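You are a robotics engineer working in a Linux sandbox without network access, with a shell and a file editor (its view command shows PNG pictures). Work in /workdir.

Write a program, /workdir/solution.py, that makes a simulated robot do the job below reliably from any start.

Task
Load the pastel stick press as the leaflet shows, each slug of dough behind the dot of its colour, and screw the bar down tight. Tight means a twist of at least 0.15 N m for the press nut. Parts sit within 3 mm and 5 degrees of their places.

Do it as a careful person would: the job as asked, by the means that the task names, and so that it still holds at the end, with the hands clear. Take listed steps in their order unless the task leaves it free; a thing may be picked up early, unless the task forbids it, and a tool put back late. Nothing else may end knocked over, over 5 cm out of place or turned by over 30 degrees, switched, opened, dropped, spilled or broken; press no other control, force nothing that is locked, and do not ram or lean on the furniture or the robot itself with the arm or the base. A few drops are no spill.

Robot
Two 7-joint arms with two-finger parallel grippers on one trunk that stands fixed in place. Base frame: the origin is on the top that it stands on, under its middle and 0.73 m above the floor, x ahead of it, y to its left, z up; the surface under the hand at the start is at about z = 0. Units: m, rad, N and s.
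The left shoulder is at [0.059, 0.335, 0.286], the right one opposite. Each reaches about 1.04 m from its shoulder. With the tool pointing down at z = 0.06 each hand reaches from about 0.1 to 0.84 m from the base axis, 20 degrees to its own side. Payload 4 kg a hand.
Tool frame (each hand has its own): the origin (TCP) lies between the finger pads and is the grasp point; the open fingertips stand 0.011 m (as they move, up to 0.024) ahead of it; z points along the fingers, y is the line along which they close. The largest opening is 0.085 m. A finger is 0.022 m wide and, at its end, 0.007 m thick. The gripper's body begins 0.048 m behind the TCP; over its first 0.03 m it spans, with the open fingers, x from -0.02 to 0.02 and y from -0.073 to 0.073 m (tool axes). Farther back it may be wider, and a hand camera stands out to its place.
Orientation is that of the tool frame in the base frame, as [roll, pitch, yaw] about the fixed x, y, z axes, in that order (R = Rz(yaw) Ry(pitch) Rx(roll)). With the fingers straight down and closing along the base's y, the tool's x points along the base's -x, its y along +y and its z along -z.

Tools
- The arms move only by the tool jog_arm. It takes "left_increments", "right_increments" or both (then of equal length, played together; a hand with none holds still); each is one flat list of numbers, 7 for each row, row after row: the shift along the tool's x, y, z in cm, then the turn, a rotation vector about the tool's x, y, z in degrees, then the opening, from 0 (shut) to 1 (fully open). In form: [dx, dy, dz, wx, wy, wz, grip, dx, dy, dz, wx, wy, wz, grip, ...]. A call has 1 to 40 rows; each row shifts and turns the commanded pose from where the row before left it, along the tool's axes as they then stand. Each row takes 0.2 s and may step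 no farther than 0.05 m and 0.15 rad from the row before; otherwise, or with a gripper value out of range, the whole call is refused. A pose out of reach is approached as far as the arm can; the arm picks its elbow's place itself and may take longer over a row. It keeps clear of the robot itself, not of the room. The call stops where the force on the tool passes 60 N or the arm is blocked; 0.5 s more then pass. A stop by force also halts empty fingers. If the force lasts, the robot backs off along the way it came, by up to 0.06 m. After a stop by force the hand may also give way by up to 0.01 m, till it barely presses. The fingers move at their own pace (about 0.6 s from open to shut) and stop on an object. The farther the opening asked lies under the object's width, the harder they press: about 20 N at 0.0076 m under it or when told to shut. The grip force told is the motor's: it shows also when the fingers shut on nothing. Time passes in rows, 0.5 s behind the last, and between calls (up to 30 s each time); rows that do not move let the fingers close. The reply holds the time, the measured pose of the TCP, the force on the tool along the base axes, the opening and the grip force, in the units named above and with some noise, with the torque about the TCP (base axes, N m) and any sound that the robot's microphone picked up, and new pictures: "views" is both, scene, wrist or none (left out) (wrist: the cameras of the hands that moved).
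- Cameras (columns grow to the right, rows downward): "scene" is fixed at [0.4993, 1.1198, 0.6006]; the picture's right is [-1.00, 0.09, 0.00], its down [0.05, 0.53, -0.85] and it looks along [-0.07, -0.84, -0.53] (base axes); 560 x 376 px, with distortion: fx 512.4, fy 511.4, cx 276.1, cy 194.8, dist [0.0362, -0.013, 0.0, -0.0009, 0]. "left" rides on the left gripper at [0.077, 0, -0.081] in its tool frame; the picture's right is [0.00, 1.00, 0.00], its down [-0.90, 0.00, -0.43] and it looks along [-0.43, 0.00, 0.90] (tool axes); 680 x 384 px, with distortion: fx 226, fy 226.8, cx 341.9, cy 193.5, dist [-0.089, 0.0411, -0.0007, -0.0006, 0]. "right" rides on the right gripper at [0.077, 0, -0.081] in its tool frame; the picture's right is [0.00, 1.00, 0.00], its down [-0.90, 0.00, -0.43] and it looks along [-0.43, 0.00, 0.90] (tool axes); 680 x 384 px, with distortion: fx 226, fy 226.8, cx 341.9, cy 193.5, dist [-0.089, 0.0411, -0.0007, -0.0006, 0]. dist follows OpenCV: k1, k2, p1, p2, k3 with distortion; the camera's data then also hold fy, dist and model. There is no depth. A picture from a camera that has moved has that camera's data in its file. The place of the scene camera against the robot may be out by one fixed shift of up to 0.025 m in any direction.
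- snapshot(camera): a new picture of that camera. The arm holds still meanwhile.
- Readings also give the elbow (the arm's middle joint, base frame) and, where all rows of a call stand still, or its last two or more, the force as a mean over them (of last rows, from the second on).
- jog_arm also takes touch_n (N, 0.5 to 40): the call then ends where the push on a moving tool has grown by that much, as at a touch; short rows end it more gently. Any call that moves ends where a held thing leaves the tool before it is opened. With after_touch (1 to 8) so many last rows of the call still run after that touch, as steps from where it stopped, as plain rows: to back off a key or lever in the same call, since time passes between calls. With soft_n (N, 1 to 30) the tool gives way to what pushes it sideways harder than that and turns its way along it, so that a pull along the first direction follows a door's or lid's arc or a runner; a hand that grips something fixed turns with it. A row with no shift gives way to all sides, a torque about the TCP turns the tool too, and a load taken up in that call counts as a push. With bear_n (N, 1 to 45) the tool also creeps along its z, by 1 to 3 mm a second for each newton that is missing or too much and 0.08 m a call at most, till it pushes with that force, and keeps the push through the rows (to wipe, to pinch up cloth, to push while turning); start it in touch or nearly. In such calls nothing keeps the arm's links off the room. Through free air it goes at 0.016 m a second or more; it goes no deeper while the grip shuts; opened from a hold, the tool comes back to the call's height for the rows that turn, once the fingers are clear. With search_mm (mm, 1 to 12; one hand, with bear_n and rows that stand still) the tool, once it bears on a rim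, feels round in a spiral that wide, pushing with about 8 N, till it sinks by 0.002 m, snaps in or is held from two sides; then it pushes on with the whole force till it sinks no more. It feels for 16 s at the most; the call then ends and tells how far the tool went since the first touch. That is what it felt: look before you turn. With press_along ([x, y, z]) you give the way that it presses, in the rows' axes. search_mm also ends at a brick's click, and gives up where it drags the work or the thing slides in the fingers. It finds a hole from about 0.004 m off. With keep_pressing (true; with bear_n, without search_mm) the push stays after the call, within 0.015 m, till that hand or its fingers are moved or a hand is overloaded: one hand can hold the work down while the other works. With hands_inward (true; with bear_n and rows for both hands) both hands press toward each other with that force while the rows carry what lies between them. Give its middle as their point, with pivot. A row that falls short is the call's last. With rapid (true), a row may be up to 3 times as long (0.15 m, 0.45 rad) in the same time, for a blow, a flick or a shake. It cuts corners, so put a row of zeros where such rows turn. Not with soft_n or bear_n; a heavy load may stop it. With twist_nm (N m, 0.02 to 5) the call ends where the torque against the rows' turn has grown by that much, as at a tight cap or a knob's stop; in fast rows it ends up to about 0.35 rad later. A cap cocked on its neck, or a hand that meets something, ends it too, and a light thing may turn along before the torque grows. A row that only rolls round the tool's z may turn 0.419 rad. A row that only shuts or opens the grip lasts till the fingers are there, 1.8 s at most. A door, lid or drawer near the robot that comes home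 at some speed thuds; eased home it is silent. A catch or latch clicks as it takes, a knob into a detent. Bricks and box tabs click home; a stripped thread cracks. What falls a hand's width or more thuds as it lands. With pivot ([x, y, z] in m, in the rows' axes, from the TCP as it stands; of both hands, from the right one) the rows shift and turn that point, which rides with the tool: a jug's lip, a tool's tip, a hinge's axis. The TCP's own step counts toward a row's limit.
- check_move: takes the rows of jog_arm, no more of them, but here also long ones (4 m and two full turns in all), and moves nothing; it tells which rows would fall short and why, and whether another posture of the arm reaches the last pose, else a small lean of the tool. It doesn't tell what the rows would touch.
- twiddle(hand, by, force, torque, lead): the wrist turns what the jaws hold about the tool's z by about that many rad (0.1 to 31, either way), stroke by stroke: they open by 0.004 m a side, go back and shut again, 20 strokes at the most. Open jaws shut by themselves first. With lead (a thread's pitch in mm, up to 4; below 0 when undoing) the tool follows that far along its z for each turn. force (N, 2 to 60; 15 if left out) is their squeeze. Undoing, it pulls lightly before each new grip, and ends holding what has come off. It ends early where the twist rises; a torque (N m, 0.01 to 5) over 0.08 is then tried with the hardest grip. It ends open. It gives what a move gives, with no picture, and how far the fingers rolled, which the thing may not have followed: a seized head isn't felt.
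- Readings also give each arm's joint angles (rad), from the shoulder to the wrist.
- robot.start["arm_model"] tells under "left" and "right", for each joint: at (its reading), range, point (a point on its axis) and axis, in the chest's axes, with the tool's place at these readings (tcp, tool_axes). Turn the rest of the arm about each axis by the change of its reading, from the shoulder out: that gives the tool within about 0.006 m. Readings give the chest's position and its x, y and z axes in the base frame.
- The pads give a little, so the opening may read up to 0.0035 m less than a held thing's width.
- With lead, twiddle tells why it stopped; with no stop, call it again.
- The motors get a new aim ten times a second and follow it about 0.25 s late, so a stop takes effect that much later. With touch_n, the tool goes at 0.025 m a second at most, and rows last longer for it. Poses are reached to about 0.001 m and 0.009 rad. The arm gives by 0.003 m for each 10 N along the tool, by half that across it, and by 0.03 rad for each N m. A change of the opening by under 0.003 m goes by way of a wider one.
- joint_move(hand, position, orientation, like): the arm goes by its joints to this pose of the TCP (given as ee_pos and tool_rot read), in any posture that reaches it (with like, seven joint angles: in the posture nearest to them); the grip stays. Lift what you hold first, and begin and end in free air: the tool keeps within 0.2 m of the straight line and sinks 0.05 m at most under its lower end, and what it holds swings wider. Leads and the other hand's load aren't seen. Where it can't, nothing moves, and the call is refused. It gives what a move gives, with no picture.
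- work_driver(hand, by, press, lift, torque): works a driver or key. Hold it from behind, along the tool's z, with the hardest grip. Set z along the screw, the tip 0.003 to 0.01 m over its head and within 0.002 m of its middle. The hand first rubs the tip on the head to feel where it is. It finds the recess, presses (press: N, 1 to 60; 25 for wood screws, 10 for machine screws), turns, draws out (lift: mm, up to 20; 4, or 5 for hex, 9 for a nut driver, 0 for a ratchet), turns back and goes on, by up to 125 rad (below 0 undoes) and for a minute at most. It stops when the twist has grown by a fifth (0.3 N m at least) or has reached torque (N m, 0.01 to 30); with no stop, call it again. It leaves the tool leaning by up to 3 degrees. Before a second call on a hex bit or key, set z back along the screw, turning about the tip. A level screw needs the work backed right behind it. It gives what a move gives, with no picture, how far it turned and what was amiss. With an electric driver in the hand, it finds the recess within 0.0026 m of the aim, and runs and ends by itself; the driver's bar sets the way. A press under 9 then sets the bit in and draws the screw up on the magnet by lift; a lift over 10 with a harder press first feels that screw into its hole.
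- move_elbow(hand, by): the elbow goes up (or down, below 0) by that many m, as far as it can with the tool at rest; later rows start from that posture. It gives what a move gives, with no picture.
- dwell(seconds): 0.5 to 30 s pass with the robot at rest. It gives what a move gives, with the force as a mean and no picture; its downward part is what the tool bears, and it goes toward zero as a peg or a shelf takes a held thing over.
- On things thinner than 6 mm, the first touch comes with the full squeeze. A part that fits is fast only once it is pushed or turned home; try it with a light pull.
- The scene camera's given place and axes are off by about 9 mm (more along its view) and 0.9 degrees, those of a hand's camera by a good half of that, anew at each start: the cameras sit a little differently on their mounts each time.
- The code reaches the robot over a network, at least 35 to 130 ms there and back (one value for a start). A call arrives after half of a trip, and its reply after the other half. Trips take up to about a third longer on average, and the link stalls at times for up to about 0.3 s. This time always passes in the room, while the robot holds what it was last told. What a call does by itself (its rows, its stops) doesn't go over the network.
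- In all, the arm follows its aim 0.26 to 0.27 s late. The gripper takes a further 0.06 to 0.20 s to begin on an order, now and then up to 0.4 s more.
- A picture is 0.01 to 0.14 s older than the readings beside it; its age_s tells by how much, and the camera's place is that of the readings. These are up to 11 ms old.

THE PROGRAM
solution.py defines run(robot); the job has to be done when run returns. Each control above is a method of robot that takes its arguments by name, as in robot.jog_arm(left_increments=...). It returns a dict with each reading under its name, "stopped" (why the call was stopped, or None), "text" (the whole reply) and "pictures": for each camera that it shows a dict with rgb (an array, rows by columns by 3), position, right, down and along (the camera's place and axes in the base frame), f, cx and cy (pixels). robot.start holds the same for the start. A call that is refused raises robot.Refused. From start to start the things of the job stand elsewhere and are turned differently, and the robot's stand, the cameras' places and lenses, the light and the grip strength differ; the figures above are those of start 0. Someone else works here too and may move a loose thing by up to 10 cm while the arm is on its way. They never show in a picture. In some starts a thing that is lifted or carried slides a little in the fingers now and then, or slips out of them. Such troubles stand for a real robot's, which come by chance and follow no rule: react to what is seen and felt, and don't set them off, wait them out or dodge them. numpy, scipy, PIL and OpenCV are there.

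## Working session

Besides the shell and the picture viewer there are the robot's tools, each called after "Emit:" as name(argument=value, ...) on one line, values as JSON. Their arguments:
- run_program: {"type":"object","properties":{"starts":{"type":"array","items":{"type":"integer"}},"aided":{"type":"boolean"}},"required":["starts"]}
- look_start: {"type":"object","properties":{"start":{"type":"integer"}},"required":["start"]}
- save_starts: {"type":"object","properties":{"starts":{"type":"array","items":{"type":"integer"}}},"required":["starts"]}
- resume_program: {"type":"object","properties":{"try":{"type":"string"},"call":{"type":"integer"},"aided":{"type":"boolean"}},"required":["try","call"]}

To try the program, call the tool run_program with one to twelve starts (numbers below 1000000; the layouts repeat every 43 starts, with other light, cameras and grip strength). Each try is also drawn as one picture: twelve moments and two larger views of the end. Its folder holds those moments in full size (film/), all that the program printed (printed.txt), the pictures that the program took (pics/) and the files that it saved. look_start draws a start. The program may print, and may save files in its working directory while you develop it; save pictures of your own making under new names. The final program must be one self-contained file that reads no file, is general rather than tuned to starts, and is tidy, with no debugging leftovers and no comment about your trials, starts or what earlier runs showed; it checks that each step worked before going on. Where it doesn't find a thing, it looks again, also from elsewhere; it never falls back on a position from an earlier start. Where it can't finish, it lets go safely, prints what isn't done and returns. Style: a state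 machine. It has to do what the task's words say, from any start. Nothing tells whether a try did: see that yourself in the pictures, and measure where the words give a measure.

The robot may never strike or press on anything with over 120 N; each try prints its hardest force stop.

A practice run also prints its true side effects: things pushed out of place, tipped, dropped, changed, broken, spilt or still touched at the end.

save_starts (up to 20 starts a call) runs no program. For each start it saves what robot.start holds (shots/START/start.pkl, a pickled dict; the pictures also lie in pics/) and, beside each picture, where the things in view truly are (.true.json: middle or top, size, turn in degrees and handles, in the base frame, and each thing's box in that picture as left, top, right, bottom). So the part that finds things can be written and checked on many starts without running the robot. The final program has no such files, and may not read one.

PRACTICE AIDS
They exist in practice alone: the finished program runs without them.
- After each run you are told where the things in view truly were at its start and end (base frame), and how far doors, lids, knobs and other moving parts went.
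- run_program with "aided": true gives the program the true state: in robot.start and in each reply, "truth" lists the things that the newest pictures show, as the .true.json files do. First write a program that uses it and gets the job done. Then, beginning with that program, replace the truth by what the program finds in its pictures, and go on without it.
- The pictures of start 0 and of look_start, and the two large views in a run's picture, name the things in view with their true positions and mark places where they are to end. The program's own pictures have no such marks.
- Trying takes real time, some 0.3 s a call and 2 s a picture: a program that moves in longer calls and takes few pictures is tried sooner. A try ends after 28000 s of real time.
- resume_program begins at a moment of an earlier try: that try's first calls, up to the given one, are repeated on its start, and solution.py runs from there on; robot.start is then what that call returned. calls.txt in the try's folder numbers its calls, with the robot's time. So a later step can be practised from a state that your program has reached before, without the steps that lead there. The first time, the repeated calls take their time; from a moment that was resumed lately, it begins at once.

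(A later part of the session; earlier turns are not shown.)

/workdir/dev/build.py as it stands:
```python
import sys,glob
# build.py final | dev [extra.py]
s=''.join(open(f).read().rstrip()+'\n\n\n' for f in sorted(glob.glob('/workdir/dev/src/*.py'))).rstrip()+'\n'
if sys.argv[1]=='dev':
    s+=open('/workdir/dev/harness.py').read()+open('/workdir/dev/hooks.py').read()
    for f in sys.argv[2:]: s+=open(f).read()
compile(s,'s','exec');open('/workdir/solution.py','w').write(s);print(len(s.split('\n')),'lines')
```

```bash
cd /workdir; python3 dev/build.py final; cat dev/src/00* dev/src/10* dev/src/12* dev/src/13* dev/src/15* dev/src/16* dev/src/17*
```

```text
2085 lines
"""Loads the pastel stick press as its leaflet shows and screws the bar down.

Order: mould tubes on the studs, guide plate, slugs behind their dots, rammers, bar, nuts.
Lengths are in mm and angles in rad, except where the robot's controls are called.
"""
from collections import Counter
from contextlib import suppress
from copy import copy
from dataclasses import dataclass, field, replace
from enum import Enum, auto
from functools import cached_property, lru_cache

import cv2
import numpy as np
from scipy import ndimage
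from scipy.optimize import linear_sum_assignment
from scipy.spatial.transform import Rotation

PI = np.pi
DEG = PI / 180
UP = np.array([0.0, 0.0, 1.0])


class Trouble(Exception):
    """A step did not work out."""


# ---------------------------------------------------------------- geometry

def vec(*values):
    return np.array(values, float)


def norm(v):
    return np.sqrt(np.einsum("...i,...i", v, v))


def unit(v):
    return v / np.maximum(norm(v), 1e-9)[..., None]


def wrap(angle, period=2 * PI):
    return (angle + period / 2) % period - period / 2


def heading(angle):
    return np.stack([np.cos(angle), np.sin(angle), np.zeros_like(angle)], -1)


def bearing(v):
    return np.arctan2(v[..., 1], v[..., 0])


def at_height(point, z):
    return vec(point[0], point[1], z)


def turn(rotvec):
    return cv2.Rodrigues(np.asarray(rotvec, float))[0]


def turn_of(matrix):
    return Rotation.from_matrix(matrix).as_rotvec()


def yawed(angle):
    return turn(UP * angle)


def turn_between(a, b):
    """The shortest turn that takes direction a to direction b."""
    axis = np.cross(a, b)
    return unit(axis) * np.arctan2(norm(axis), a @ b)


TOOL_DOWN = np.diag([-1.0, 1.0, -1.0])


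def tool_axes(yaw, pitch=0.0):
    """The tool facing yaw with its camera behind it; pitch swings the fingers forward."""
    return yawed(yaw) @ turn(vec(0, -pitch, 0)) @ TOOL_DOWN


def lean_and_yaw(axes):
    lean = turn_between(-UP, axes[:, 2])
    return lean, bearing(-(turn(-lean) @ axes)[:, 0])


@dataclass(frozen=True)
class Pose:
    at: np.ndarray
    axes: np.ndarray

    def __matmul__(self, other):
        return Pose(self.outer(other.at), self.axes @ other.axes)

    def outer(self, points):
        return points @ self.axes.T + self.at

    def inner(self, points):
        return (points - self.at) @ self.axes

    def inverse(self):
        return Pose(-self.at @ self.axes, self.axes.T)

    def shifted(self, by):
        return Pose(self.at + by, self.axes)

    def toward(self, other, share):
        return Pose(self.at + share * (other.at - self.at),
                    self.axes @ turn(share * turn_of(self.axes.T @ other.axes)))

    def angle_to(self, other):
        return norm(turn_of(self.axes.T @ other.axes))


def level_pose(x, y, z=0.0, yaw=0.0):
    return Pose(vec(x, y, z), yawed(yaw))


def straight(start, end, step=45.0, swing=0.14):
    """Poses along the straight way from start (left out) to end."""
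    count = int(max(1, np.ceil(norm(end.at - start.at) / step), np.ceil(start.angle_to(end) / swing)))
    return [start.toward(end, (i + 1) / count) for i in range(count)]


def paced(start, path, pace=44.0, ease=1.0):
    """Poses along the path, one to a row: speeding up to pace, and slowing down to ease at the end."""
    poses = [start, *path]
    effort = np.cumsum([0] + [max(norm(b.at - a.at), 320 * a.angle_to(b)) + 1e-6 for a, b in zip(poses, poses[1:])])
    rows, done = [], 0.0
    while True:
        done += min(pace, 12 + done, max(ease, (effort[-1] - done) / 2))
        if done >= effort[-1]:
            return rows + [poses[-1]]
        mark = np.interp(done, effort, range(len(poses)))
        rows.append(poses[int(mark)].toward(poses[int(mark) + 1], mark % 1))


# ---------------------------------------------------------------- the things and their shapes

def block(length, width, low, high, x=0.0, y=0.0):
    return x, y, length / 2, width / 2, 0.0, low, high


def rod(radius, low, high, x=0.0, y=0.0):
    return x, y, 0.0, 0.0, radius, low, high


def ring_edge(x, y, z, radius):
    angles = np.linspace(0, 2 * PI, 12 + 2 * int(radius / 1.5), endpoint=False)
    return np.c_[vec(x, y, z) + radius * heading(angles), heading(angles + PI / 2)]


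def line_edge(a, b):
    count = int(np.clip(norm(b - a) / 4, 2, 36))
    shares = (np.arange(count)[:, None] + 0.5) / count
    return np.c_[a + shares * (b - a), np.tile(unit(b - a), (count, 1))]


class Shape:
    """Blocks and rods along the z axis, with rings (x, y, z, radius) for holes and marks."""

    def __init__(self, name, colour, solids, rings=()):
        self.name, self.colour, self.solids, self.rings = name, colour, np.array(solids), rings
        self.clear = colour == "clear"
        self.height = self.solids[:, 6].max()
        self.length, self.width = 2 * (self.solids[:, 2:4] + self.solids[:, 4:5]).max(0)
        self.middle = vec(*self.solids[0, :2], self.height / 2)
        self.round = not self.solids[:, 2].any()
        self.headed = self.round and len(solids) > 1          # it matters which end is up
        self.extent = norm(vec(self.length, self.width, self.height)) / 2

    def radius(self, heights):
        """Of a round shape, at each of the heights."""
        return self.solids[np.searchsorted(self.solids[:, 6], heights), 4]

    def distance(self, points):
        """From each point to the surface, below zero inside."""
        x, y, half_x, half_y, radius, low, high = self.solids.T
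        dx, dy = np.abs(points[..., :1] - x) - half_x, np.abs(points[..., 1:2] - y) - half_y
        side = np.hypot(np.maximum(dx, 0), np.maximum(dy, 0)) + np.minimum(np.maximum(dx, dy), 0) - radius
        end = np.maximum(low - points[..., 2:], points[..., 2:] - high)
        return (np.hypot(np.maximum(side, 0), np.maximum(end, 0)) + np.minimum(np.maximum(side, end), 0)).min(-1)

    @cached_property
    def creases(self):
        edges = [ring_edge(*ring) for ring in self.rings]
        for x, y, half_x, half_y, radius, low, high in self.solids:
            for z in (low, high) if high - low > 5 else (high,):
                corners = vec(x, y, z) + np.array([(1, 1, 0), (-1, 1, 0), (-1, -1, 0), (1, -1, 0)]) * (half_x, half_y, 0)
                edges += [ring_edge(x, y, z, radius)] if radius else map(line_edge, corners, np.roll(corners, -1, 0))
        return np.vstack(edges)

    def edges(self, eye):
        """Points (first three columns) and directions of all creases, and of the rods' sides as seen from eye."""
        edges = [self.creases]
        for x, y, _, _, radius, low, high in self.solids[self.solids[:, 4] > 0]:
            sight = eye - vec(x, y, eye[2])
            spread = np.arccos(radius / max(norm(sight), radius))
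            for side, ends in ((-1, (high, low)), (1, (low, high))):
                foot = vec(x, y, 0) + radius * heading(bearing(sight) + side * spread)
                edges.append(line_edge(foot + UP * ends[0], foot + UP * ends[1]))
        return np.vstack(edges)

    @cached_property
    def balls(self):
        """Balls (x, y, z, radius) that roughly fill the shape."""
        spans = [np.linspace(-1, 1, 1 + int(size / 14 + 0.5) * 2) * max(size / 2 - 4, 0)
                 for size in (self.length, self.width, self.height)]
        points = np.stack(np.meshgrid(*spans), -1).reshape(-1, 3) + self.middle
        depth = -self.distance(points)
        return np.c_[points, depth][depth > 0]


PITCH, POST_X, DOT_Y = 38.0, 112.0, -33.0
SLOTS = PITCH * np.arange(-2, 3)
POSTS = (-POST_X, POST_X)
DECK, STUD_TOP, COLLAR_TOP, POST_TOP = 16.0, 22.0, 46.0, 134.0
LEAFLET_LEAN = 30 * DEG

BASE = Shape("press base", "dark teal",
             [block(260, 90, 0, DECK)] + [rod(8, DECK, COLLAR_TOP, x) for x in POSTS]
             + [rod(3.8, COLLAR_TOP, POST_TOP, x) for x in POSTS],
             [(x, DOT_Y, DECK + 0.2, 8.5) for x in SLOTS])
PLATE = Shape("guide plate", "steel", [block(256, 36, 0, 10)],
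              [(x, 0, 10, 11.8) for x in SLOTS] + [(x, 0, 10, 4.6) for x in POSTS])
BAR = Shape("bar", "red", [block(256, 26, 0, 14)], [(x, 0, 14, 4.6) for x in POSTS])
TUBE = Shape("tube", "clear", [rod(11.1, 0, 60)], [(0, 0, z, 8.1) for z in (0, 60)])
SLUGS = [Shape(f"{colour} slug", colour, [rod(7.1, 0, 40)]) for colour in ("red", "yellow", "green", "blue", "purple")]
RAMMER = Shape("rammer", "steel", [rod(7.2, 0, 28), rod(10.8, 28, 44)])
NUT = Shape("nut", "brass", [rod(11, 0, 4), rod(14.7, 4, 14)], [(0, 0, z, 4.4) for z in (0, 14)])
RACK_HOLES = np.array([(26.0 * k, 23.0 if k % 2 else -23.0, 4.0) for k in range(-2, 3)])
RACKS = [Shape("rack", "wood", [block(140, 80, 0, height)], [(x, y, height, radius) for x, y, _ in RACK_HOLES])
         for height, radius in ((12, 12.0), (12, 8.2), (20, 8.2))]
LEAFLET = Shape("leaflet", "paper", [block(420, 297, -1, 3, y=154.5)])
PEDESTAL = Shape("pedestal", "", [rod(57, 0, 230), rod(68, 230, 400)])
TRUNK = Shape("trunk", "", [rod(55, 0, 650)])


@dataclass(eq=False)
class Thing:
    shape: Shape
    pose: Pose
    score: float = 0.0

    @property
    def middle(self):
        return self.pose.outer(self.shape.middle)

    @property
    def axis(self):
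        return self.pose.axes[:, 2]

    @property
    def upright(self):
        return self.axis[2] > np.cos(10 * DEG)

    @property
    def balls(self):
        return np.c_[self.pose.outer(self.shape.balls[:, :3]), self.shape.balls[:, 3]]

    def distance(self, points):
        return self.shape.distance(self.pose.inner(points))

    def hides(self, points, eye):
        """Which of the points it covers, seen from eye."""
        if self.shape.clear:
            return np.zeros(points.shape[:-1], bool)
        way, gone = unit(eye - points), 1.5
        for _ in range(14):
            room = self.distance(points + way * np.minimum(gone, norm(eye - points))[..., None])
            gone = gone + np.where(room < -0.05, 0, np.maximum(room, 0) + 1.0)
        return room < -0.05


FULL_GAP = 85.4


def fingertip(gap):
    """How far the fingertips stand ahead of the TCP."""
    return np.interp(gap, [0, 12, 26, 38, 52, 68, 85], [24.0, 24.4, 24.1, 22.8, 20.8, 17.0, 11.0])


@lru_cache(maxsize=None)
def hand_balls(gap):
    """Balls (x, y, z, radius) in the tool frame that fill the hand, from the fingertips to the wrist."""
    y, tip = gap / 2, fingertip(gap)
    knuckle = vec(59 + 5 * np.sin(gap / 30), -67 - 0.28 * gap, 9)
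    finger = [(x, y + 3.7, tip - back, 3.7) for x in (-7.5, -2.5, 2.5, 7.5) for back in np.arange(3.7, 40, 6.5)]
    finger += [(x, y + out, tip - 1, 1) for x in (-10, -3.5, 3.5, 10) for out in (1, 6.5)]
    finger += [(x, y + 9.5, tip - back, 4) for x in (-4, 4) for back in np.arange(10, 42, 6)]
    for share in np.linspace(0, 1, 5):
        finger += [(x, *(vec(y + 22, tip - 50, 9) * (1 - share) + share * knuckle)) for x in (-7, 7)]
        finger += [(x, *(vec(y + 8, tip - 47, 7) * (1 - share) + share * vec(13, -84, 7))) for x in (-13, 0, 13)]
    body = [(0, 0, -68, 18), (0, 22, -86, 21), (0, -22, -86, 21), (-40, 0, -102, 25), (80, 0, -101, 21), (52, 0, -115, 12)]
    body += [(0, 0, z, 45) for z in range(-135, -330, -35)] + [(60, side, -158, 27) for side in (-25, 0, 25)]
    return np.vstack([finger, np.array(finger) * (1, -1, 1, 1), body])


# ---------------------------------------------------------------- the steps of the leaflet

@dataclass(frozen=True)
class Step:
    """One part to go onto the press. Heights are those of the part's foot."""
    name: str
    shape: Shape
    x: float
    mouth: float       # where it first meets the press
    release: float     # where the hand lets go
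    seat: float        # where it comes to rest


RAMMER_SEAT = STUD_TOP + SLUGS[0].height
BAR_SEAT = RAMMER_SEAT + RAMMER.height
TUBE_TOP, NUT_START, NUT_SEAT = DECK + TUBE.height, POST_TOP - 6, BAR_SEAT + BAR.height
NUT_STEPS = [Step(f"nut {i + 1}", NUT, x, POST_TOP, NUT_START, NUT_START) for i, x in enumerate(POSTS)]


def leaflet_steps(slugs):
    """All steps in their order, with these slugs from the first stud to the last."""
    return ([Step(f"tube {i + 1}", TUBE, x, STUD_TOP, DECK, DECK) for i, x in enumerate(SLOTS)]
            + [Step(PLATE.name, PLATE, 0, POST_TOP, COLLAR_TOP, COLLAR_TOP)]
            + [Step(slug.name, slug, x, TUBE_TOP, TUBE_TOP - 15, STUD_TOP) for slug, x in zip(slugs, SLOTS)]
            + [Step(f"rammer {i + 1}", RAMMER, x, TUBE_TOP, RAMMER_SEAT, RAMMER_SEAT) for i, x in enumerate(SLOTS)]
            + [Step(BAR.name, BAR, 0, POST_TOP, BAR_SEAT, BAR_SEAT)] + NUT_STEPS)


# ---------------------------------------------------------------- the cameras

CAMERA_TILT = np.arcsin(0.43)
CAMERA_MOUNT = Pose(vec(77, 0, -81.2), np.array([[0, -np.cos(CAMERA_TILT), -np.sin(CAMERA_TILT)],
                                                 [1, 0, 0],
                                                 [0, -np.sin(CAMERA_TILT), np.cos(CAMERA_TILT)]]))
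BENCH_TONE = np.float32([0.0, -0.15, -0.02])


@dataclass(eq=False)
class Lens:
    """What is learnt about how a camera sits on its mount."""
    error: np.ndarray = field(default_factory=lambda: np.zeros(9))   # shift, turn (mrad), f, cx, cy


class View:
    """A picture and the place it was taken from."""

    def __init__(self, picture, lens, tool=None, gap=None, load=None):
        self.picture, self.lens, self.tool, self.gap, self.load = picture, lens, tool, gap, load
        self.rgb = picture["rgb"]
        self.focal = vec(picture["f"], picture.get("fy", picture["f"]))
        self.centre = vec(picture["cx"], picture["cy"])
        self.distortion = vec(*picture.get("dist", np.zeros(5)))
        if tool is None:
            axes = np.array([picture["right"], picture["down"], picture["along"]]).T
            self.nominal = Pose(1000 * vec(*picture["position"]), axes)
        else:
            self.nominal = tool @ CAMERA_MOUNT

    def renewed(self):
        """The same view, worked out afresh with what is now known of the lens."""
        return View(self.picture, self.lens, self.tool, self.gap, self.load)

    def taken_from(self, tool):
        """The view as if the hand had stood elsewhere."""
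        other = copy(self)
        other.open, other.nominal = self.open, tool @ CAMERA_MOUNT
        return other

    @property
    def eye(self):
        return self.nominal @ Pose(self.lens.error[:3], turn(self.lens.error[3:6] / 1000))

    def pixels(self, points):
        """Where points show in the picture; far outside it if they lie behind the camera."""
        eye, kind = self.eye, points.dtype
        local = (points.reshape(-1, 3) - eye.at.astype(kind)) @ eye.axes.astype(kind)
        depth = np.maximum(local[:, 2], 1.0)
        x, y = np.clip(local[:, 0] / depth, -4, 4), np.clip(local[:, 1] / depth, -4, 4)
        k1, k2, p1, p2, k3 = self.distortion.tolist()
        fx, fy, cx, cy = np.r_[self.focal + self.lens.error[6], self.centre + self.lens.error[7:]].tolist()
        r = x * x + y * y
        near = np.minimum(r, 3.5)
        scale = 1 + near * (k1 + near * (k2 + near * k3)) + 2 * (p1 * y + p2 * x)
        return np.stack([(x * scale + p2 * r) * fx + cx, (y * scale + p1 * r) * fy + cy], -1).reshape(*points.shape[:-1], 2)

    def nearness(self, points):
        """How much the picture counts for points at this distance."""
        return 1 / (0.5 + (norm(points - self.eye.at) / (2.6 * self.focal[0])) ** 3)

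    def cover(self, points):
        return sample(self.open, self.pixels(points)) * self.nearness(points)

    @cached_property
    def open(self):
        """1 where the picture shows the room, 0 at its border and where the hand and its load are."""
        mask = np.zeros(self.rgb.shape[:2], np.float32)
        mask[3:-3, 3:-3] = 1
        if self.tool is not None:
            mask[-45:] = 0
            balls = hand_balls(round(self.gap))
            balls = balls[balls[:, 2] > -62]
            if self.load:
                balls = np.vstack([balls, self.load.balls + (0, 0, 0, 1.5)])
            centres = self.tool.outer(balls[:, :3])
            sizes = (balls[:, 3] + 1.5) * self.focal[0] / np.maximum(self.eye.inner(centres)[:, 2], 25)
            for pixel, size in zip(self.pixels(centres), sizes):
                cv2.circle(mask, np.rint(pixel).astype(int).tolist(), int(size + 1.5), 0, -1)
        return mask

    @cached_property
    def smooth(self):
        return cv2.GaussianBlur(self.rgb.astype(np.float32), (0, 0), 0.7)

    @cached_property
    def tones(self):
        """Lightness, redness and blueness as logarithms, with the bench's own colour at BENCH_TONE."""
        red, green, blue = np.moveaxis(np.log(self.smooth + 8), -1, 0)
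        tones = np.dstack([(red + green + blue) / 3, red - green, blue - green])
        plain = tones[::4, ::4][(self.open[::4, ::4] > 0) & (np.abs(tones[::4, ::4, 0] - 4.8) < 0.6)]
        if len(plain) > 100:
            greenest = plain[np.argsort(plain[:, 1])][len(plain) // 10:len(plain) // 3]
            tones -= np.median(greenest, 0) - BENCH_TONE
        return tones

    @cached_property
    def grain(self):
        """The direction across the edge at each pixel, as cosine and sine of twice its angle, whatever the contrast."""
        level = np.log(self.smooth + 25)
        dx, dy = (cv2.Scharr(level, -1, *order, scale=1 / 32) for order in ((1, 0), (0, 1)))
        power = (dx * dx + dy * dy).mean(-1)
        floor = 3 * float(np.percentile(power[::3, ::3], 30)) + 0.004 ** 2 + 0.25 * cv2.GaussianBlur(power, (0, 0), 2)
        return np.dstack([(dx * dx - dy * dy).mean(-1), 2 * (dx * dy).mean(-1)]) * (self.open / (power + floor))[..., None]

    def edge_match(self, points, directions):
        """For each point, from -1 to 1: how well the picture has an edge there along its direction."""
        pixels = self.pixels(points)
        dx, dy = np.moveaxis(self.pixels(points + directions) - pixels, -1, 0)
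        grain = sample(self.grain, pixels)
        match = (grain[..., 0] * (dy * dy - dx * dx) - grain[..., 1] * 2 * dx * dy) / (dx * dx + dy * dy + 1e-12)
        return match, sample(self.open, pixels)


def sample(image, pixels, outside=0.0):
    """The image's values at pixels of any shape."""
    shape = pixels.shape[:-1]
    flat = pixels.reshape(-1, 2).astype(np.float32)
    padded = np.zeros((-(-max(len(flat), 1) // 512) * 512, 2), np.float32)
    padded[:len(flat)] = flat
    values = cv2.remap(image, padded.reshape(-1, 512, 2), None, cv2.INTER_LINEAR, borderValue=(outside,) * 4)
    return values.reshape(len(padded), -1)[:len(flat)].reshape(shape + image.shape[2:])


# ---------------------------------------------------------------- fitting shapes to pictures

LEVEL_PLAY = vec(5, 5, 0, 0, 0, 0.1)              # how far a fit may shift and turn a thing
LOOSE_PLAY = vec(5, 5, 5, 0.2, 0.2, 0.2)
FALLEN_PLAY = vec(15, 8, 10, 0.5, 0.1, 0.1)
HELD_PLAY = vec(1.5, 0.3, 3, 0.01, 0.06, 0.01)
THREADED_PLAY = vec(0.5, 0.5, 4, 0, 0, 0)
LENS_PLAY = vec(5, 5, 6, 10, 10, 10, 0.7, 0.7, 0.7)


@dataclass
class Sighting:
    """Points on a thing's edges, and the lines in one picture on which they were found."""
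    thing: Thing
    view: View
    points: np.ndarray
    normals: np.ndarray
    found: np.ndarray
    weights: np.ndarray

    def misses(self):
        return ((self.view.pixels(self.thing.pose.outer(self.points)) - self.found) * self.normals).sum(-1)


def visible_edges(thing, view, others):
    eye = view.eye.at
    edges = thing.shape.edges(thing.pose.inner(eye))
    edges = edges[sample(view.open, view.pixels(thing.pose.outer(edges[:, :3]))) > 0.99]
    sight = np.linspace(thing.middle, eye, 12)
    for other in {thing, *others}:
        if len(edges) and other.distance(sight).min() < thing.shape.extent + 20:
            edges = edges[~other.hides(thing.pose.outer(edges[:, :3]), eye)]
    return edges


def sight_edges(thing, view, edges, reach):
    """Looks across each expected edge, up to reach pixels away, for the real one."""
    pixels = view.pixels(thing.pose.outer(edges[:, :3]))
    along = unit(view.pixels(thing.pose.outer(edges[:, :3] + edges[:, 3:])) - pixels)
    normals = along[:, ::-1] * (1, -1)
    offsets = np.arange(-reach - 1, reach + 1.1, 0.5)
    across = pixels[:, None] + offsets[:, None] * normals[:, None]
    profile = sum(sample(view.smooth, across + side * along[:, None]) for side in (-1, 0, 1)) / 3
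    slope = norm(profile[:, 2:] - profile[:, :-2])
    before, here, after = slope[:, :-2], slope[:, 1:-1], slope[:, 2:]
    appeal = (here >= before) * (here > after) * np.sqrt(here) * np.exp(-(offsets[2:-2] / reach) ** 2)
    best = appeal.argmax(1)
    before, here, after, appeal = (values[np.arange(len(best)), best] for values in (before, here, after, appeal))
    offset = offsets[2:-2][best] + np.clip(0.25 * (after - before) / (2 * here - before - after + 1e-6), -0.25, 0.25)
    weights = (appeal > 0) * here ** 2 / (here ** 2 + 5.0 ** 2)
    return Sighting(thing, view, edges[:, :3], normals, pixels + offset[:, None] * normals, weights)


def fit(things, views, others=(), play=LEVEL_PLAY, axes=np.eye(3), lens=None, reach=4):
    """Moves the things, and the lens if given, until their edges lie on those in the pictures.

    Gives the share of the expected edges that were found."""
    pairs = [(thing, view, visible_edges(thing, view, others)) for thing in things for view in views]
    pairs = [pair for pair in pairs if len(pair[2]) > 5]
    if not pairs:
        return 0.0
    first = [(thing.pose, thing.middle) for thing in things]
    scale = np.r_[np.tile(play, len(things)), LENS_PLAY * (lens is not None)]
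    free = np.flatnonzero(scale)
    state = np.r_[np.zeros(6 * len(things)), lens.error / LENS_PLAY if lens else np.zeros(9)]

    def misses(trial):
        changes = trial * scale
        for thing, (pose, middle), change in zip(things, first, changes[:-9].reshape(-1, 6)):
            spin = turn(axes @ change[3:])
            thing.pose = Pose(middle + spin @ (pose.at - middle) + axes @ change[:3], spin @ pose.axes)
        if lens:
            lens.error = changes[-9:]
        return np.concatenate([sighting.misses() for sighting in sightings])

    for span in (reach, reach, max(2, reach // 2), 1.5):
        sightings = [sight_edges(*pair, span) for pair in pairs]
        trust = np.concatenate([sighting.weights for sighting in sightings])
        miss = misses(state)
        slopes = np.array([(misses(state + 0.01 * np.eye(len(state))[i]) - miss) / 0.01 for i in free]).T
        step = np.zeros(len(free))
        for _ in range(6):
            weights = trust / (1 + ((miss + slopes @ step) / (0.5 * span)) ** 2) ** 2
            step = -np.linalg.solve(slopes.T * weights @ slopes + np.eye(len(free)), slopes.T * weights @ miss + state[free])
        state[free] += step
        miss = misses(state)
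    return float(np.mean(trust * (np.abs(miss) < 1)))


# ---------------------------------------------------------------- finding things

class Chart:
    """A level square of the room seen from above, as several views together show it."""

    def __init__(self, views, centre, size, cell=2.0):
        span = np.arange(-size / 2, size / 2 + 0.1, cell)
        self.views, self.cell = views, cell
        self.points = centre + np.stack(np.meshgrid(span, span, [0.0]), -1)[:, :, 0]
        self.pixels = [view.pixels(self.points).astype(np.float32) for view in views]
        self.shown = np.array([sample(view.open, pixels) > 0.99 for view, pixels in zip(views, self.pixels)])

    @cached_property
    def tones(self):
        """The median over the views, which is free of glare and of things at other heights."""
        stack = np.array([sample(view.tones, pixels) for view, pixels in zip(self.views, self.pixels)])
        stack[~self.shown] = 9.0
        return np.take_along_axis(np.sort(stack, 0), np.maximum(self.shown.sum(0) - 1, 0)[None, ..., None] // 2, 0)[0]

    @cached_property
    def grain(self):
        """The direction across the edges on which the views agree, as cosine and sine of twice its angle."""
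        total, weights = 0.0, 0.5
        for view, pixels, shown in zip(self.views, self.pixels, self.shown):
            across = np.sqrt(sample(view.grain, pixels).view(np.complex64)).view(np.float32)
            y, x = ((slope * across).sum(-1) for slope in np.gradient(pixels, axis=(0, 1)))
            weight = shown * view.nearness(self.points)
            total += np.dstack([x * x - y * y, 2 * x * y]) * (weight * (across ** 2).sum(-1) / (x * x + y * y + 1e-9))[..., None]
            weights += weight
        return np.float32(total / weights[..., None])

    def gather(self, image, offsets, weights=1.0):
        """For each cell, the mean of the image at these offsets from it, times their weights."""
        cells = np.rint(offsets[:, 1::-1] / self.cell).astype(int)
        half = np.abs(cells).max()
        kernel = np.zeros((2 * half + 1,) * 2, np.float32)
        np.add.at(kernel, tuple((cells + half).T), weights / len(cells))
        return cv2.filter2D(np.float32(image), -1, kernel, borderType=cv2.BORDER_CONSTANT)
```

```bash
cd /workdir; cat dev/src/30*
```

```text
# ---------------------------------------------------------------- the job

SIDE_SIGHTS = [(-36, 12), (36, 12)]
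ALL_SIGHTS = [(-36, 8), (0, 33), (36, 8)]
SQUEEZE = 9.0                          # how far under a part's width the fingers are told to shut
TIGHT = 0.27                           # N m; the task asks for 0.15 at least
THREAD = 1.25                          # the posts' pitch
FEELING = [(0, 0), (0, 0), (-1.5, 0), (1.5, 0), (0, -1.3), (0, 1.3), (-3, 0), (3, 0),
           (-1.7, 1.5), (1.7, -1.5), (1.7, 1.5), (-1.7, -1.5)]           # along the tool's x and y
MOST_TRIES = 14                        # at any one step


def turns(first, second):
    """The nuts to turn, and how far over the bar each is to stop. The first stops short, or it would tip the bar."""
    return [(first, 0.9), (second, 0), (first, 0), (second, 0)]


class State(Enum):
    PREPARE = auto()
    SURVEY = auto()
    CALIBRATE = auto()
    CHOOSE = auto()
    SEARCH = auto()
    LOCATE = auto()
    PICK = auto()
    SET_DOWN = auto()
    INSERT = auto()
    VERIFY = auto()
    SCREW = auto()
    INSPECT = auto()
    RECOVER = auto()
    RETIRE = auto()
    DONE = auto()


class Job:
    """The state machine. Each state is the method of its name, which gives the next state."""

    def __init__(self, robot):
        self.link = Link(robot)
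        self.arms = [Arm(self.link, name) for name in ("left", "right")]      # the working arm comes first
        self.arm = None                # the arm in use
        self.bench = Bench([arm.shoulder for arm in self.arms])
        self.planner = Planner(self.bench, self.arms)
        self.centre = None             # of the work
        self.views = []                # that one state leaves to the next
        self.astray = False            # whether something has gone astray since the last survey
        self.steps = leaflet_steps(SLUGS)
        self.step = self.part = self.plan = None
        self.turns = turns(*NUT_STEPS)
        self.tries = Counter()

    def run(self):
        state = State.PREPARE
        while state is not State.DONE:
            try:
                state = getattr(self, state.name.lower())()
            except Trouble as trouble:
                print(f"{state.name.lower()}: {trouble}")
                self.tries[self.step] += 1
                state = State.RECOVER if self.tries[self.step] <= MOST_TRIES else State.RETIRE

    # -- moving

    def travel(self, goal, look=False):
        arm = self.arm
        if not look and norm(goal.at - arm.aim.at) + 100 * goal.angle_to(arm.aim) < 5:
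            return
        way = None
        try:
            way = self.planner.route(arm, goal)
            arm.follow(paced(arm.aim, way, ease=2.0) + [goal] * look, look=look)
        except Trouble:
            self.check_hold()
            self.astray |= way is not None
            self.planner.shunned.append((arm, goal))
            raise
        arm.stops.append(goal)
        self.check_hold()

    def rise(self, height):
        aim = self.arm.aim
        if aim.at[2] < height:
            self.arm.move(self.arm.drawn_in(Pose(at_height(aim.at, height), aim.axes)), ease=10.0)

    def use(self, arm, target=None):
        """Changes to this arm, with the other one out of its way to the target."""
        if arm is not self.arm:
            self.travel(self.arm.home if arm is self.arms[0] else self.planner.parking(self.arm, arm, target))
            self.tidy_elbow()
            self.arm = arm
        self.tidy_elbow()

    def tidy_elbow(self):
        if self.arm.askew:
            with suppress(Trouble):
                self.rise(260)
            self.arm.straighten()

    # -- holding

    @property
    def holds(self):
        return self.arm.load is not None and abs(self.arm.gap - self.plan.width) < 4.5

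    @property
    def foot(self):
        """The height of the held part's foot."""
        return (self.arm.pose @ self.arm.load.pose).at[2]

    def check_hold(self):
        if self.arm.load and not self.holds:
            raise Trouble(f"the {self.part.shape.name} has left the fingers")

    def holding_at(self, pose):
        """The pose of the hand that has its load in this pose."""
        return pose @ self.arm.load.pose.inverse()

    def align(self, pose):
        """Corrects what the arm's readings show its load to be off the pose by."""
        arm = self.arm
        for _ in range(3):
            held = arm.pose @ arm.load.pose
            miss = (pose.at - held.at) * (1, 1, 0)
            twist = 0.0 if arm.load.shape.round else wrap(bearing(pose.axes[:, 0]) - bearing(held.axes[:, 0]))
            if norm(miss) + POST_X * abs(twist) < 0.5:
                return
            arm.follow([Pose(arm.aim.at + 0.7 * miss, yawed(0.7 * twist) @ arm.aim.axes)])

    def lower(self, step):
        """Lowers the load till it touches, giving way sideways. Gives whether it has come all the way down."""
        arm = self.arm
        down = step.release + min(6.0, 0.62 * (step.mouth - step.release))
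        for _ in range(3):
            arm.move(arm.aim.shifted(UP * (step.release - 2 - self.foot)), pace=3.0, touch_n=5, soft_n=1.5)
            self.check_hold()
            if not down < self.foot < step.mouth - 7:
                break
            arm.move(arm.aim.shifted(UP * 3), pace=1.5, soft_n=1.5)
        return self.foot <= down

    def let_go(self):
        arm = self.arm
        self.part.pose = arm.pose @ arm.load.pose
        arm.load = None
        arm.set_opening(self.plan.width + 10)
        arm.move(arm.aim.shifted(UP * 32), pace=8.0, ease=8.0)

    def turn_nut(self, nut, height):
        """Turns a nut, stroke by stroke, to the height or till it is tight. Gives whether it is tight."""
        arm = self.arm
        arm.opening = NUT.width + 16
        way = 1 if nut.pose.at[2] > height else -1
        for _ in range(40):
            left = way * (nut.pose.at[2] - height) * 2 * PI / THREAD
            stroke = self.planner.stroke(nut, [arm])[1][::way]
            if left < 0.5:
                break
            self.travel(stroke[0].shifted(UP * 18))
            arm.move(stroke[0], pace=5.0, ease=1.0, touch_n=5)
            angle = min(left, ROLLS[len(stroke) - 1] - ROLLS[0])
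            rolled, tight = arm.twiddle(way * angle, TIGHT if way > 0 else 3 * TIGHT, way * THREAD)
            nut.pose = nut.pose.shifted(-UP * way * THREAD * rolled / (2 * PI))
            arm.set_opening(NUT.width + 16)
            arm.move(arm.aim.shifted(UP * 18), pace=8.0)
            if tight:
                return True
        return False

    # -- looking

    def look_from(self, poses):
        views = []
        for pose in poses:
            self.travel(pose, look=True)
            views.append(self.arm.view())
            if pose.at[2] > 300:
                self.tidy_elbow()
        if not views:
            raise Trouble("there is no place to look from")
        return views

    def look_round(self, target):
        if not self.arm.load:
            self.arm.opening = FULL_GAP
        return self.look_from(self.planner.circuit(self.arm, target))

    def look_closely(self, target, axes, sights):
        poses = self.planner.viewpoints(self.arm, target, axes, sights) or self.planner.circuit(self.arm, target)
        if poses and norm(poses[0].at - self.arm.aim.at) > norm(poses[-1].at - self.arm.aim.at):
            poses.reverse()
        return self.look_from(poses)

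    def find_press(self):
        """Looks for the press from all round, and from high up if it has gone from its place."""
        bench, base = self.bench, self.bench.base
        for _ in range(3):
            expected = base.middle
            views = self.look_round(at_height(expected, 100))
            if not bench.refind(base, views):
                bench.refind(base, self.look_from(self.planner.stations(self.arm, bench.spots(expected, 500, 40), 5, expected, 400)))
            elif norm(base.middle - expected) < 40:
                return views
        raise Trouble("the press is not where it was")

    def look_at_press(self, look):
        """Measures the press in the views that look() takes; again if it has moved."""
        base = self.bench.base
        for _ in range(3):
            expected, views = base.balls, look()
            shift = norm(base.balls - expected).max() if self.bench.refind(base, views) else np.inf
            if shift < 5:
                return views
            if shift > 12:
                self.find_press()
        raise Trouble("the press does not show clearly")

    def look_at_seat(self, step, axes):
        """Looks at a step's place on the press from two sides."""
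        seat = vec(step.x, 0, max(45.0, step.seat))
        return self.look_at_press(lambda: self.look_closely(self.bench.base.pose.outer(seat), axes, SIDE_SIGHTS))

    def sits(self, step, axes):
        """Whether the step's part is in its place; where it does not seem to be, a look from all round decides."""
        arm, bench = self.arm, self.bench
        arm.opening = 60.0
        seat = vec(step.x, 0, max(60.0, step.seat))
        return (bench.check_seat(step, self.look_at_seat(step, axes))
                or bench.check_seat(step, self.look_at_press(lambda: self.look_round(bench.base.pose.outer(seat)))))

    def measure_nut(self, step, axes):
        """The nut on its post, at the mean of the heights seen and reckoned where the two agree."""
        reckoned = self.bench.seated[step].pose.at[2]
        if not self.sits(step, axes):
            self.astray = True
            raise Trouble(f"{step.name} is not on its post")
        nut = self.bench.seated[step]
        if abs(doubt := reckoned - nut.pose.at[2]) < 2:
            nut.pose = nut.pose.shifted(UP * doubt / 2)
        return nut

    # -- states

    def prepare(self):
        """Finds the bench in the first pictures, picks the arm nearer to the work and lifts both hands."""
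        scene = View(self.link.robot.start["pictures"]["scene"], Lens())
        self.centre = self.bench.trace_outline([scene] + [arm.first_view for arm in self.arms])
        self.arms.sort(key=lambda arm: norm(arm.shoulder - self.centre))
        for self.arm in self.arms:
            self.rise(330)
        return State.SURVEY

    def survey(self):
        """Looks over the whole work, from other places each time, and takes stock of all that is loose."""
        arm, bench = self.arms[0], self.bench
        self.use(arm)
        self.rise(330)
        arm.opening = FULL_GAP
        spots = bench.spots(self.centre, 1100, 40)
        spots = spots[norm(spots - self.centre) < 480 + 20 * self.tries[self.step]]
        self.views += self.look_from(self.planner.stations(arm, spots, 12, self.centre, 500 if bench.every(LEAFLET) else 240))
        views, self.views = self.views, []
        if not arm.calibrated:
            bench.calibrate(arm.lens, views, self.centre)
            views = self.views = [view.renewed() for view in views]
            bench.trace_outline(views)
        bench.things = bench.every(BASE, LEAFLET) + list(bench.seated.values())
        for leaflet in bench.every(LEAFLET):
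            bench.refind(leaflet, views)
        bench.take_stock(views, self.centre, 1200)
        if not bench.every(LEAFLET) and not arm.calibrated and self.tries[None] < 2:
            raise Trouble("the leaflet is not in view")
        self.astray = False
        return State.CHOOSE if arm.calibrated else State.CALIBRATE

    def calibrate(self):
        """Learns just how the camera sits on the hand in use: things must show in one place from all round."""
        arm, bench = self.arm, self.bench
        marks, play, views, reaches = [bench.base], LEVEL_PLAY, self.views, (4, 3)
        if arm is not self.arms[0]:
            marks, play, reaches = [copy(thing) for thing in bench.every(BASE, PLATE, BAR, *RACKS)], play / 100, (10, 8, 6, 4, 3)
            spots = np.vstack([mark.balls[::40, :3] for mark in marks])
            views = self.look_from(self.planner.stations(arm, spots, 7, self.centre, 600))
        views = views + self.look_from(self.planner.circuit(arm, at_height(bench.base.middle, 100)) or [arm.aim])
        for reach in reaches:
            fit(marks, views, bench.loose(TUBE, RAMMER, *SLUGS), play, lens=arm.lens, reach=reach)
        if arm is self.arms[0]:
            self.steps = leaflet_steps(bench.read_dots(views))
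        arm.calibrated, self.views = True, []
        return State.CHOOSE

    def choose(self):
        """Takes the leaflet's next step, and the part for it that is easiest to fetch."""
        self.step = step = next((step for step in self.steps if step not in self.bench.seated), None)
        if not step:
            return State.SCREW if self.turns else State.RETIRE
        plans = [(part, plan) for part in self.bench.loose(step.shape)
                 if part.score >= CLEARLY and (plan := self.planner.plan(part, step))]
        if not plans:
            return State.SEARCH
        self.part, self.plan = min(plans, key=lambda pair: pair[1].cost)
        return State.LOCATE

    def search(self):
        """Looks from all round at each place where the part for the step has shown only faintly."""
        bench, shape = self.bench, self.step.shape
        self.use(self.arms[0])
        for part in ranked(bench.loose(shape)):
            part.score, least = 0.0, max(FAINTLY, CLEARLY - 0.02 * self.tries[self.step])
            seen = self.planner.circuit(self.arm, part.middle) and bench.refind(part, self.look_round(part.middle))
            if not seen or part.score < least:
                bench.discard(part)
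            elif self.planner.plan(part, self.step):
                part.score = max(part.score, CLEARLY)
                return State.CHOOSE
        self.astray = True
        raise Trouble(f"no {shape.name} is in view and in reach")

    def locate(self):
        """Measures the part and its neighbours from close by, and plans the grasp anew."""
        bench, part = self.bench, self.part
        self.use(self.plan.arm, part.middle)
        if not self.arm.calibrated:
            return State.CALIBRATE
        self.arm.opening = 60.0
        expected = part.middle
        views = self.look_closely(expected, self.plan.grasp.axes, ALL_SIGHTS)
        if not bench.refind(part, views):
            bench.discard(part)
            self.astray = True
            raise Trouble(f"the {part.shape.name} is not where it was seen")
        for thing in bench.besides(part, bench.base, *bench.every(LEAFLET), *bench.seated.values()):
            if thing.distance(part.middle) < 90 and sum(view.cover(thing.middle) > 0.8 for view in views) > 1:
                bench.refind(thing, views)
        confirmed = self.plan.doubted and norm(part.middle - expected) < 3
        self.plan = self.planner.plan(part, self.step)
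        if not self.plan or self.plan.arm is not self.arm or norm(part.middle - expected) > 35:
            raise Trouble(f"the {part.shape.name} needs another approach")
        self.plan.doubted = confirmed
        return State.PICK

    def pick(self):
        """Makes sure that the part is still there, grips it and lifts it."""
        arm, plan, part = self.arm, self.plan, self.part
        arm.set_opening(plan.opening)
        self.travel(plan.grasp.shifted(UP * 45), look=True)
        if not plan.doubted and not self.bench.shows(part, [arm.view()]) and self.tries[self.step] < MOST_TRIES - 3:
            plan.doubted = True
            self.tries[self.step] += 0.5
            return State.LOCATE
        self.planner.shunned.append((arm, plan.grasp))
        if not arm.can_move(plan.grasp):
            raise Trouble(f"the {part.shape.name} is out of reach")
        if all(arm.move(plan.grasp, pace=5.0, ease=1.0, touch_n=5) and arm.pose.at[2] > plan.grasp.at[2] + 2.5
               for _ in range(2)):
            raise Trouble(f"the fingers met something on the way to the {part.shape.name}")
        arm.set_opening(plan.width - SQUEEZE)
        held = arm.pose.inverse() @ plan.grasp @ plan.load.pose
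        arm.load = Thing(part.shape, plan.load.pose.shifted((held.at - plan.load.pose.at) * (1, 0, 1)))
        if not self.holds:
            self.bench.discard(part)
            raise Trouble(f"the fingers did not get the {part.shape.name}")
        self.bench.things.remove(part)
        arm.move(arm.aim.shifted(UP * 14), pace=5.0, ease=5.0)
        self.check_hold()
        self.planner.shunned.pop()
        return State.SET_DOWN if plan.staged else State.INSERT

    def set_down(self):
        """Puts the part on a clear place of the bench, to grip it afresh from there."""
        arm, down = self.arm, self.holding_at(self.plan.goal)
        self.travel(down.shifted(UP * 15))
        for _ in range(2):
            if arm.pose.at[2] > down.at[2]:
                arm.move(down.shifted(-UP * 10), pace=2.0, touch_n=4)
        self.check_hold()
        self.let_go()
        if not self.part.shape.round:
            self.part.pose = self.plan.goal
        self.bench.things.append(self.part)
        self.tries[self.step] += 0.5
        return State.CHOOSE if self.tries[self.step] <= MOST_TRIES else State.RETIRE

    def insert(self):
        """Lowers the part onto its place by feel, and tries a little to the side wherever it is caught."""
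        arm, step, base = self.arm, self.step, self.bench.base
        over = (base.pose.inverse() @ self.plan.goal).shifted(UP * (step.mouth + 4 - step.release))
        if step.shape.round:
            self.look_at_press(lambda: self.look_from([self.holding_at(base.pose @ over).shifted(UP * 20)]))
        else:
            view = self.look_at_seat(step, self.holding_at(base.pose @ over).axes)[-1]
            fit([arm.load], [View(view.picture, arm.lens, level_pose(0, 0), arm.gap)], play=HELD_PLAY, reach=5)
        self.travel(self.holding_at(base.pose @ over).shifted(UP * 20))
        for offset in FEELING:
            aim = (base.pose @ over).shifted(arm.aim.axes @ vec(*offset, 0) * (1, 1, 0))
            arm.move(self.holding_at(aim), pace=4.0, ease=1.0, touch_n=8)
            self.align(aim)
            if self.lower(step):
                self.let_go()
                return State.VERIFY
            if (slide := self.foot - step.mouth) > 3:
                arm.load.pose = arm.load.pose.shifted(-UP @ arm.pose.axes * slide)
                raise Trouble(f"the {step.shape.name} meets the press too early")
            arm.move(arm.aim.shifted(UP * max(aim.at[2] - self.foot, 3)), pace=4.0, ease=4.0, soft_n=2)
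        raise Trouble(f"the {step.shape.name} does not go onto its place")

    def verify(self):
        """Looks whether the part sits in its place."""
        if not self.sits(self.step, self.arm.aim.axes):
            self.astray = True
            raise Trouble(f"{self.step.name} is not in its place")
        self.turns = turns(*NUT_STEPS[::-1])
        return State.CHOOSE

    def screw(self):
        """Makes the next turn of a nut, and looks whether the nut has come to its height."""
        step, short = self.turns[0]
        arm, stroke = self.planner.stroke(self.bench.seated[step], self.arms)
        self.use(arm, self.bench.seated[step].middle)
        if not arm.calibrated:
            return State.CALIBRATE
        axes = stroke[len(stroke) // 2].axes
        tight = self.turn_nut(self.measure_nut(step, axes), NUT_SEAT + (short or -3))
        if self.measure_nut(step, axes).pose.at[2] > NUT_SEAT + short + 2.2:
            if tight:
                self.turns = turns(*sorted(NUT_STEPS, key=lambda each: each is step))
            raise Trouble(f"{step.name} has not come down")
        if not short and not tight:
            raise Trouble(f"{step.name} has not come tight")
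        self.turns.pop(0)
        return State.CHOOSE

    def inspect(self):
        """After something has gone astray: looks which places of the step's kind are filled."""
        bench = self.bench
        self.use(self.arms[0])
        views = self.views = self.find_press()
        for step in self.steps:
            if step.shape is (self.step or self.steps[-1]).shape and (step in bench.seated) != bench.check_seat(step, views):
                self.sits(step, self.arm.aim.axes)
        return State.SURVEY

    def recover(self):
        """Gets the hand clear. A part that it still holds is put down, and what has gone astray is looked for."""
        arm, self.views = self.arm, []
        if not self.arms[0].calibrated:
            return State.PREPARE
        if self.holds:
            if self.foot < self.step.mouth + 10:
                arm.move(arm.aim.shifted(UP * (self.step.mouth + 10 - self.foot)), pace=5.0, ease=5.0, soft_n=2)
            self.plan = self.planner.shelving(self.plan, self.part) or self.plan
            return State.SET_DOWN if self.plan.staged else State.INSERT
        if arm.load:
            arm.load, self.astray = None, True
            arm.set_opening(max(self.plan.opening, arm.gap + 6))
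        try:
            self.rise(200)
        except Trouble:
            arm.straighten()
        if self.astray:
            return State.INSPECT
        return State.SURVEY if self.step and not self.bench.loose(self.step.shape) else State.CHOOSE

    def retire(self):
        """Puts down what is held, takes the hand clear and tells what is not done."""
        with suppress(Trouble):
            if self.arm and self.holds and self.recover() is State.SET_DOWN:
                self.set_down()
        with suppress(Trouble):
            if self.arm and self.holds:
                self.arm.move(self.arm.aim.shifted(-UP * self.foot), pace=5.0, touch_n=4)
                self.let_go()
        with suppress(Trouble):
            if self.arm:
                self.rise(330)
        undone = [step.name for step in self.steps if step not in self.bench.seated]
        undone += ["tightening the nuts"] * bool(undone or self.turns)
        print("Not done: " + ", ".join(undone) if undone else "The press is loaded and both nuts are tight.")
        return State.DONE


def run(robot):
    Job(robot).run()
```

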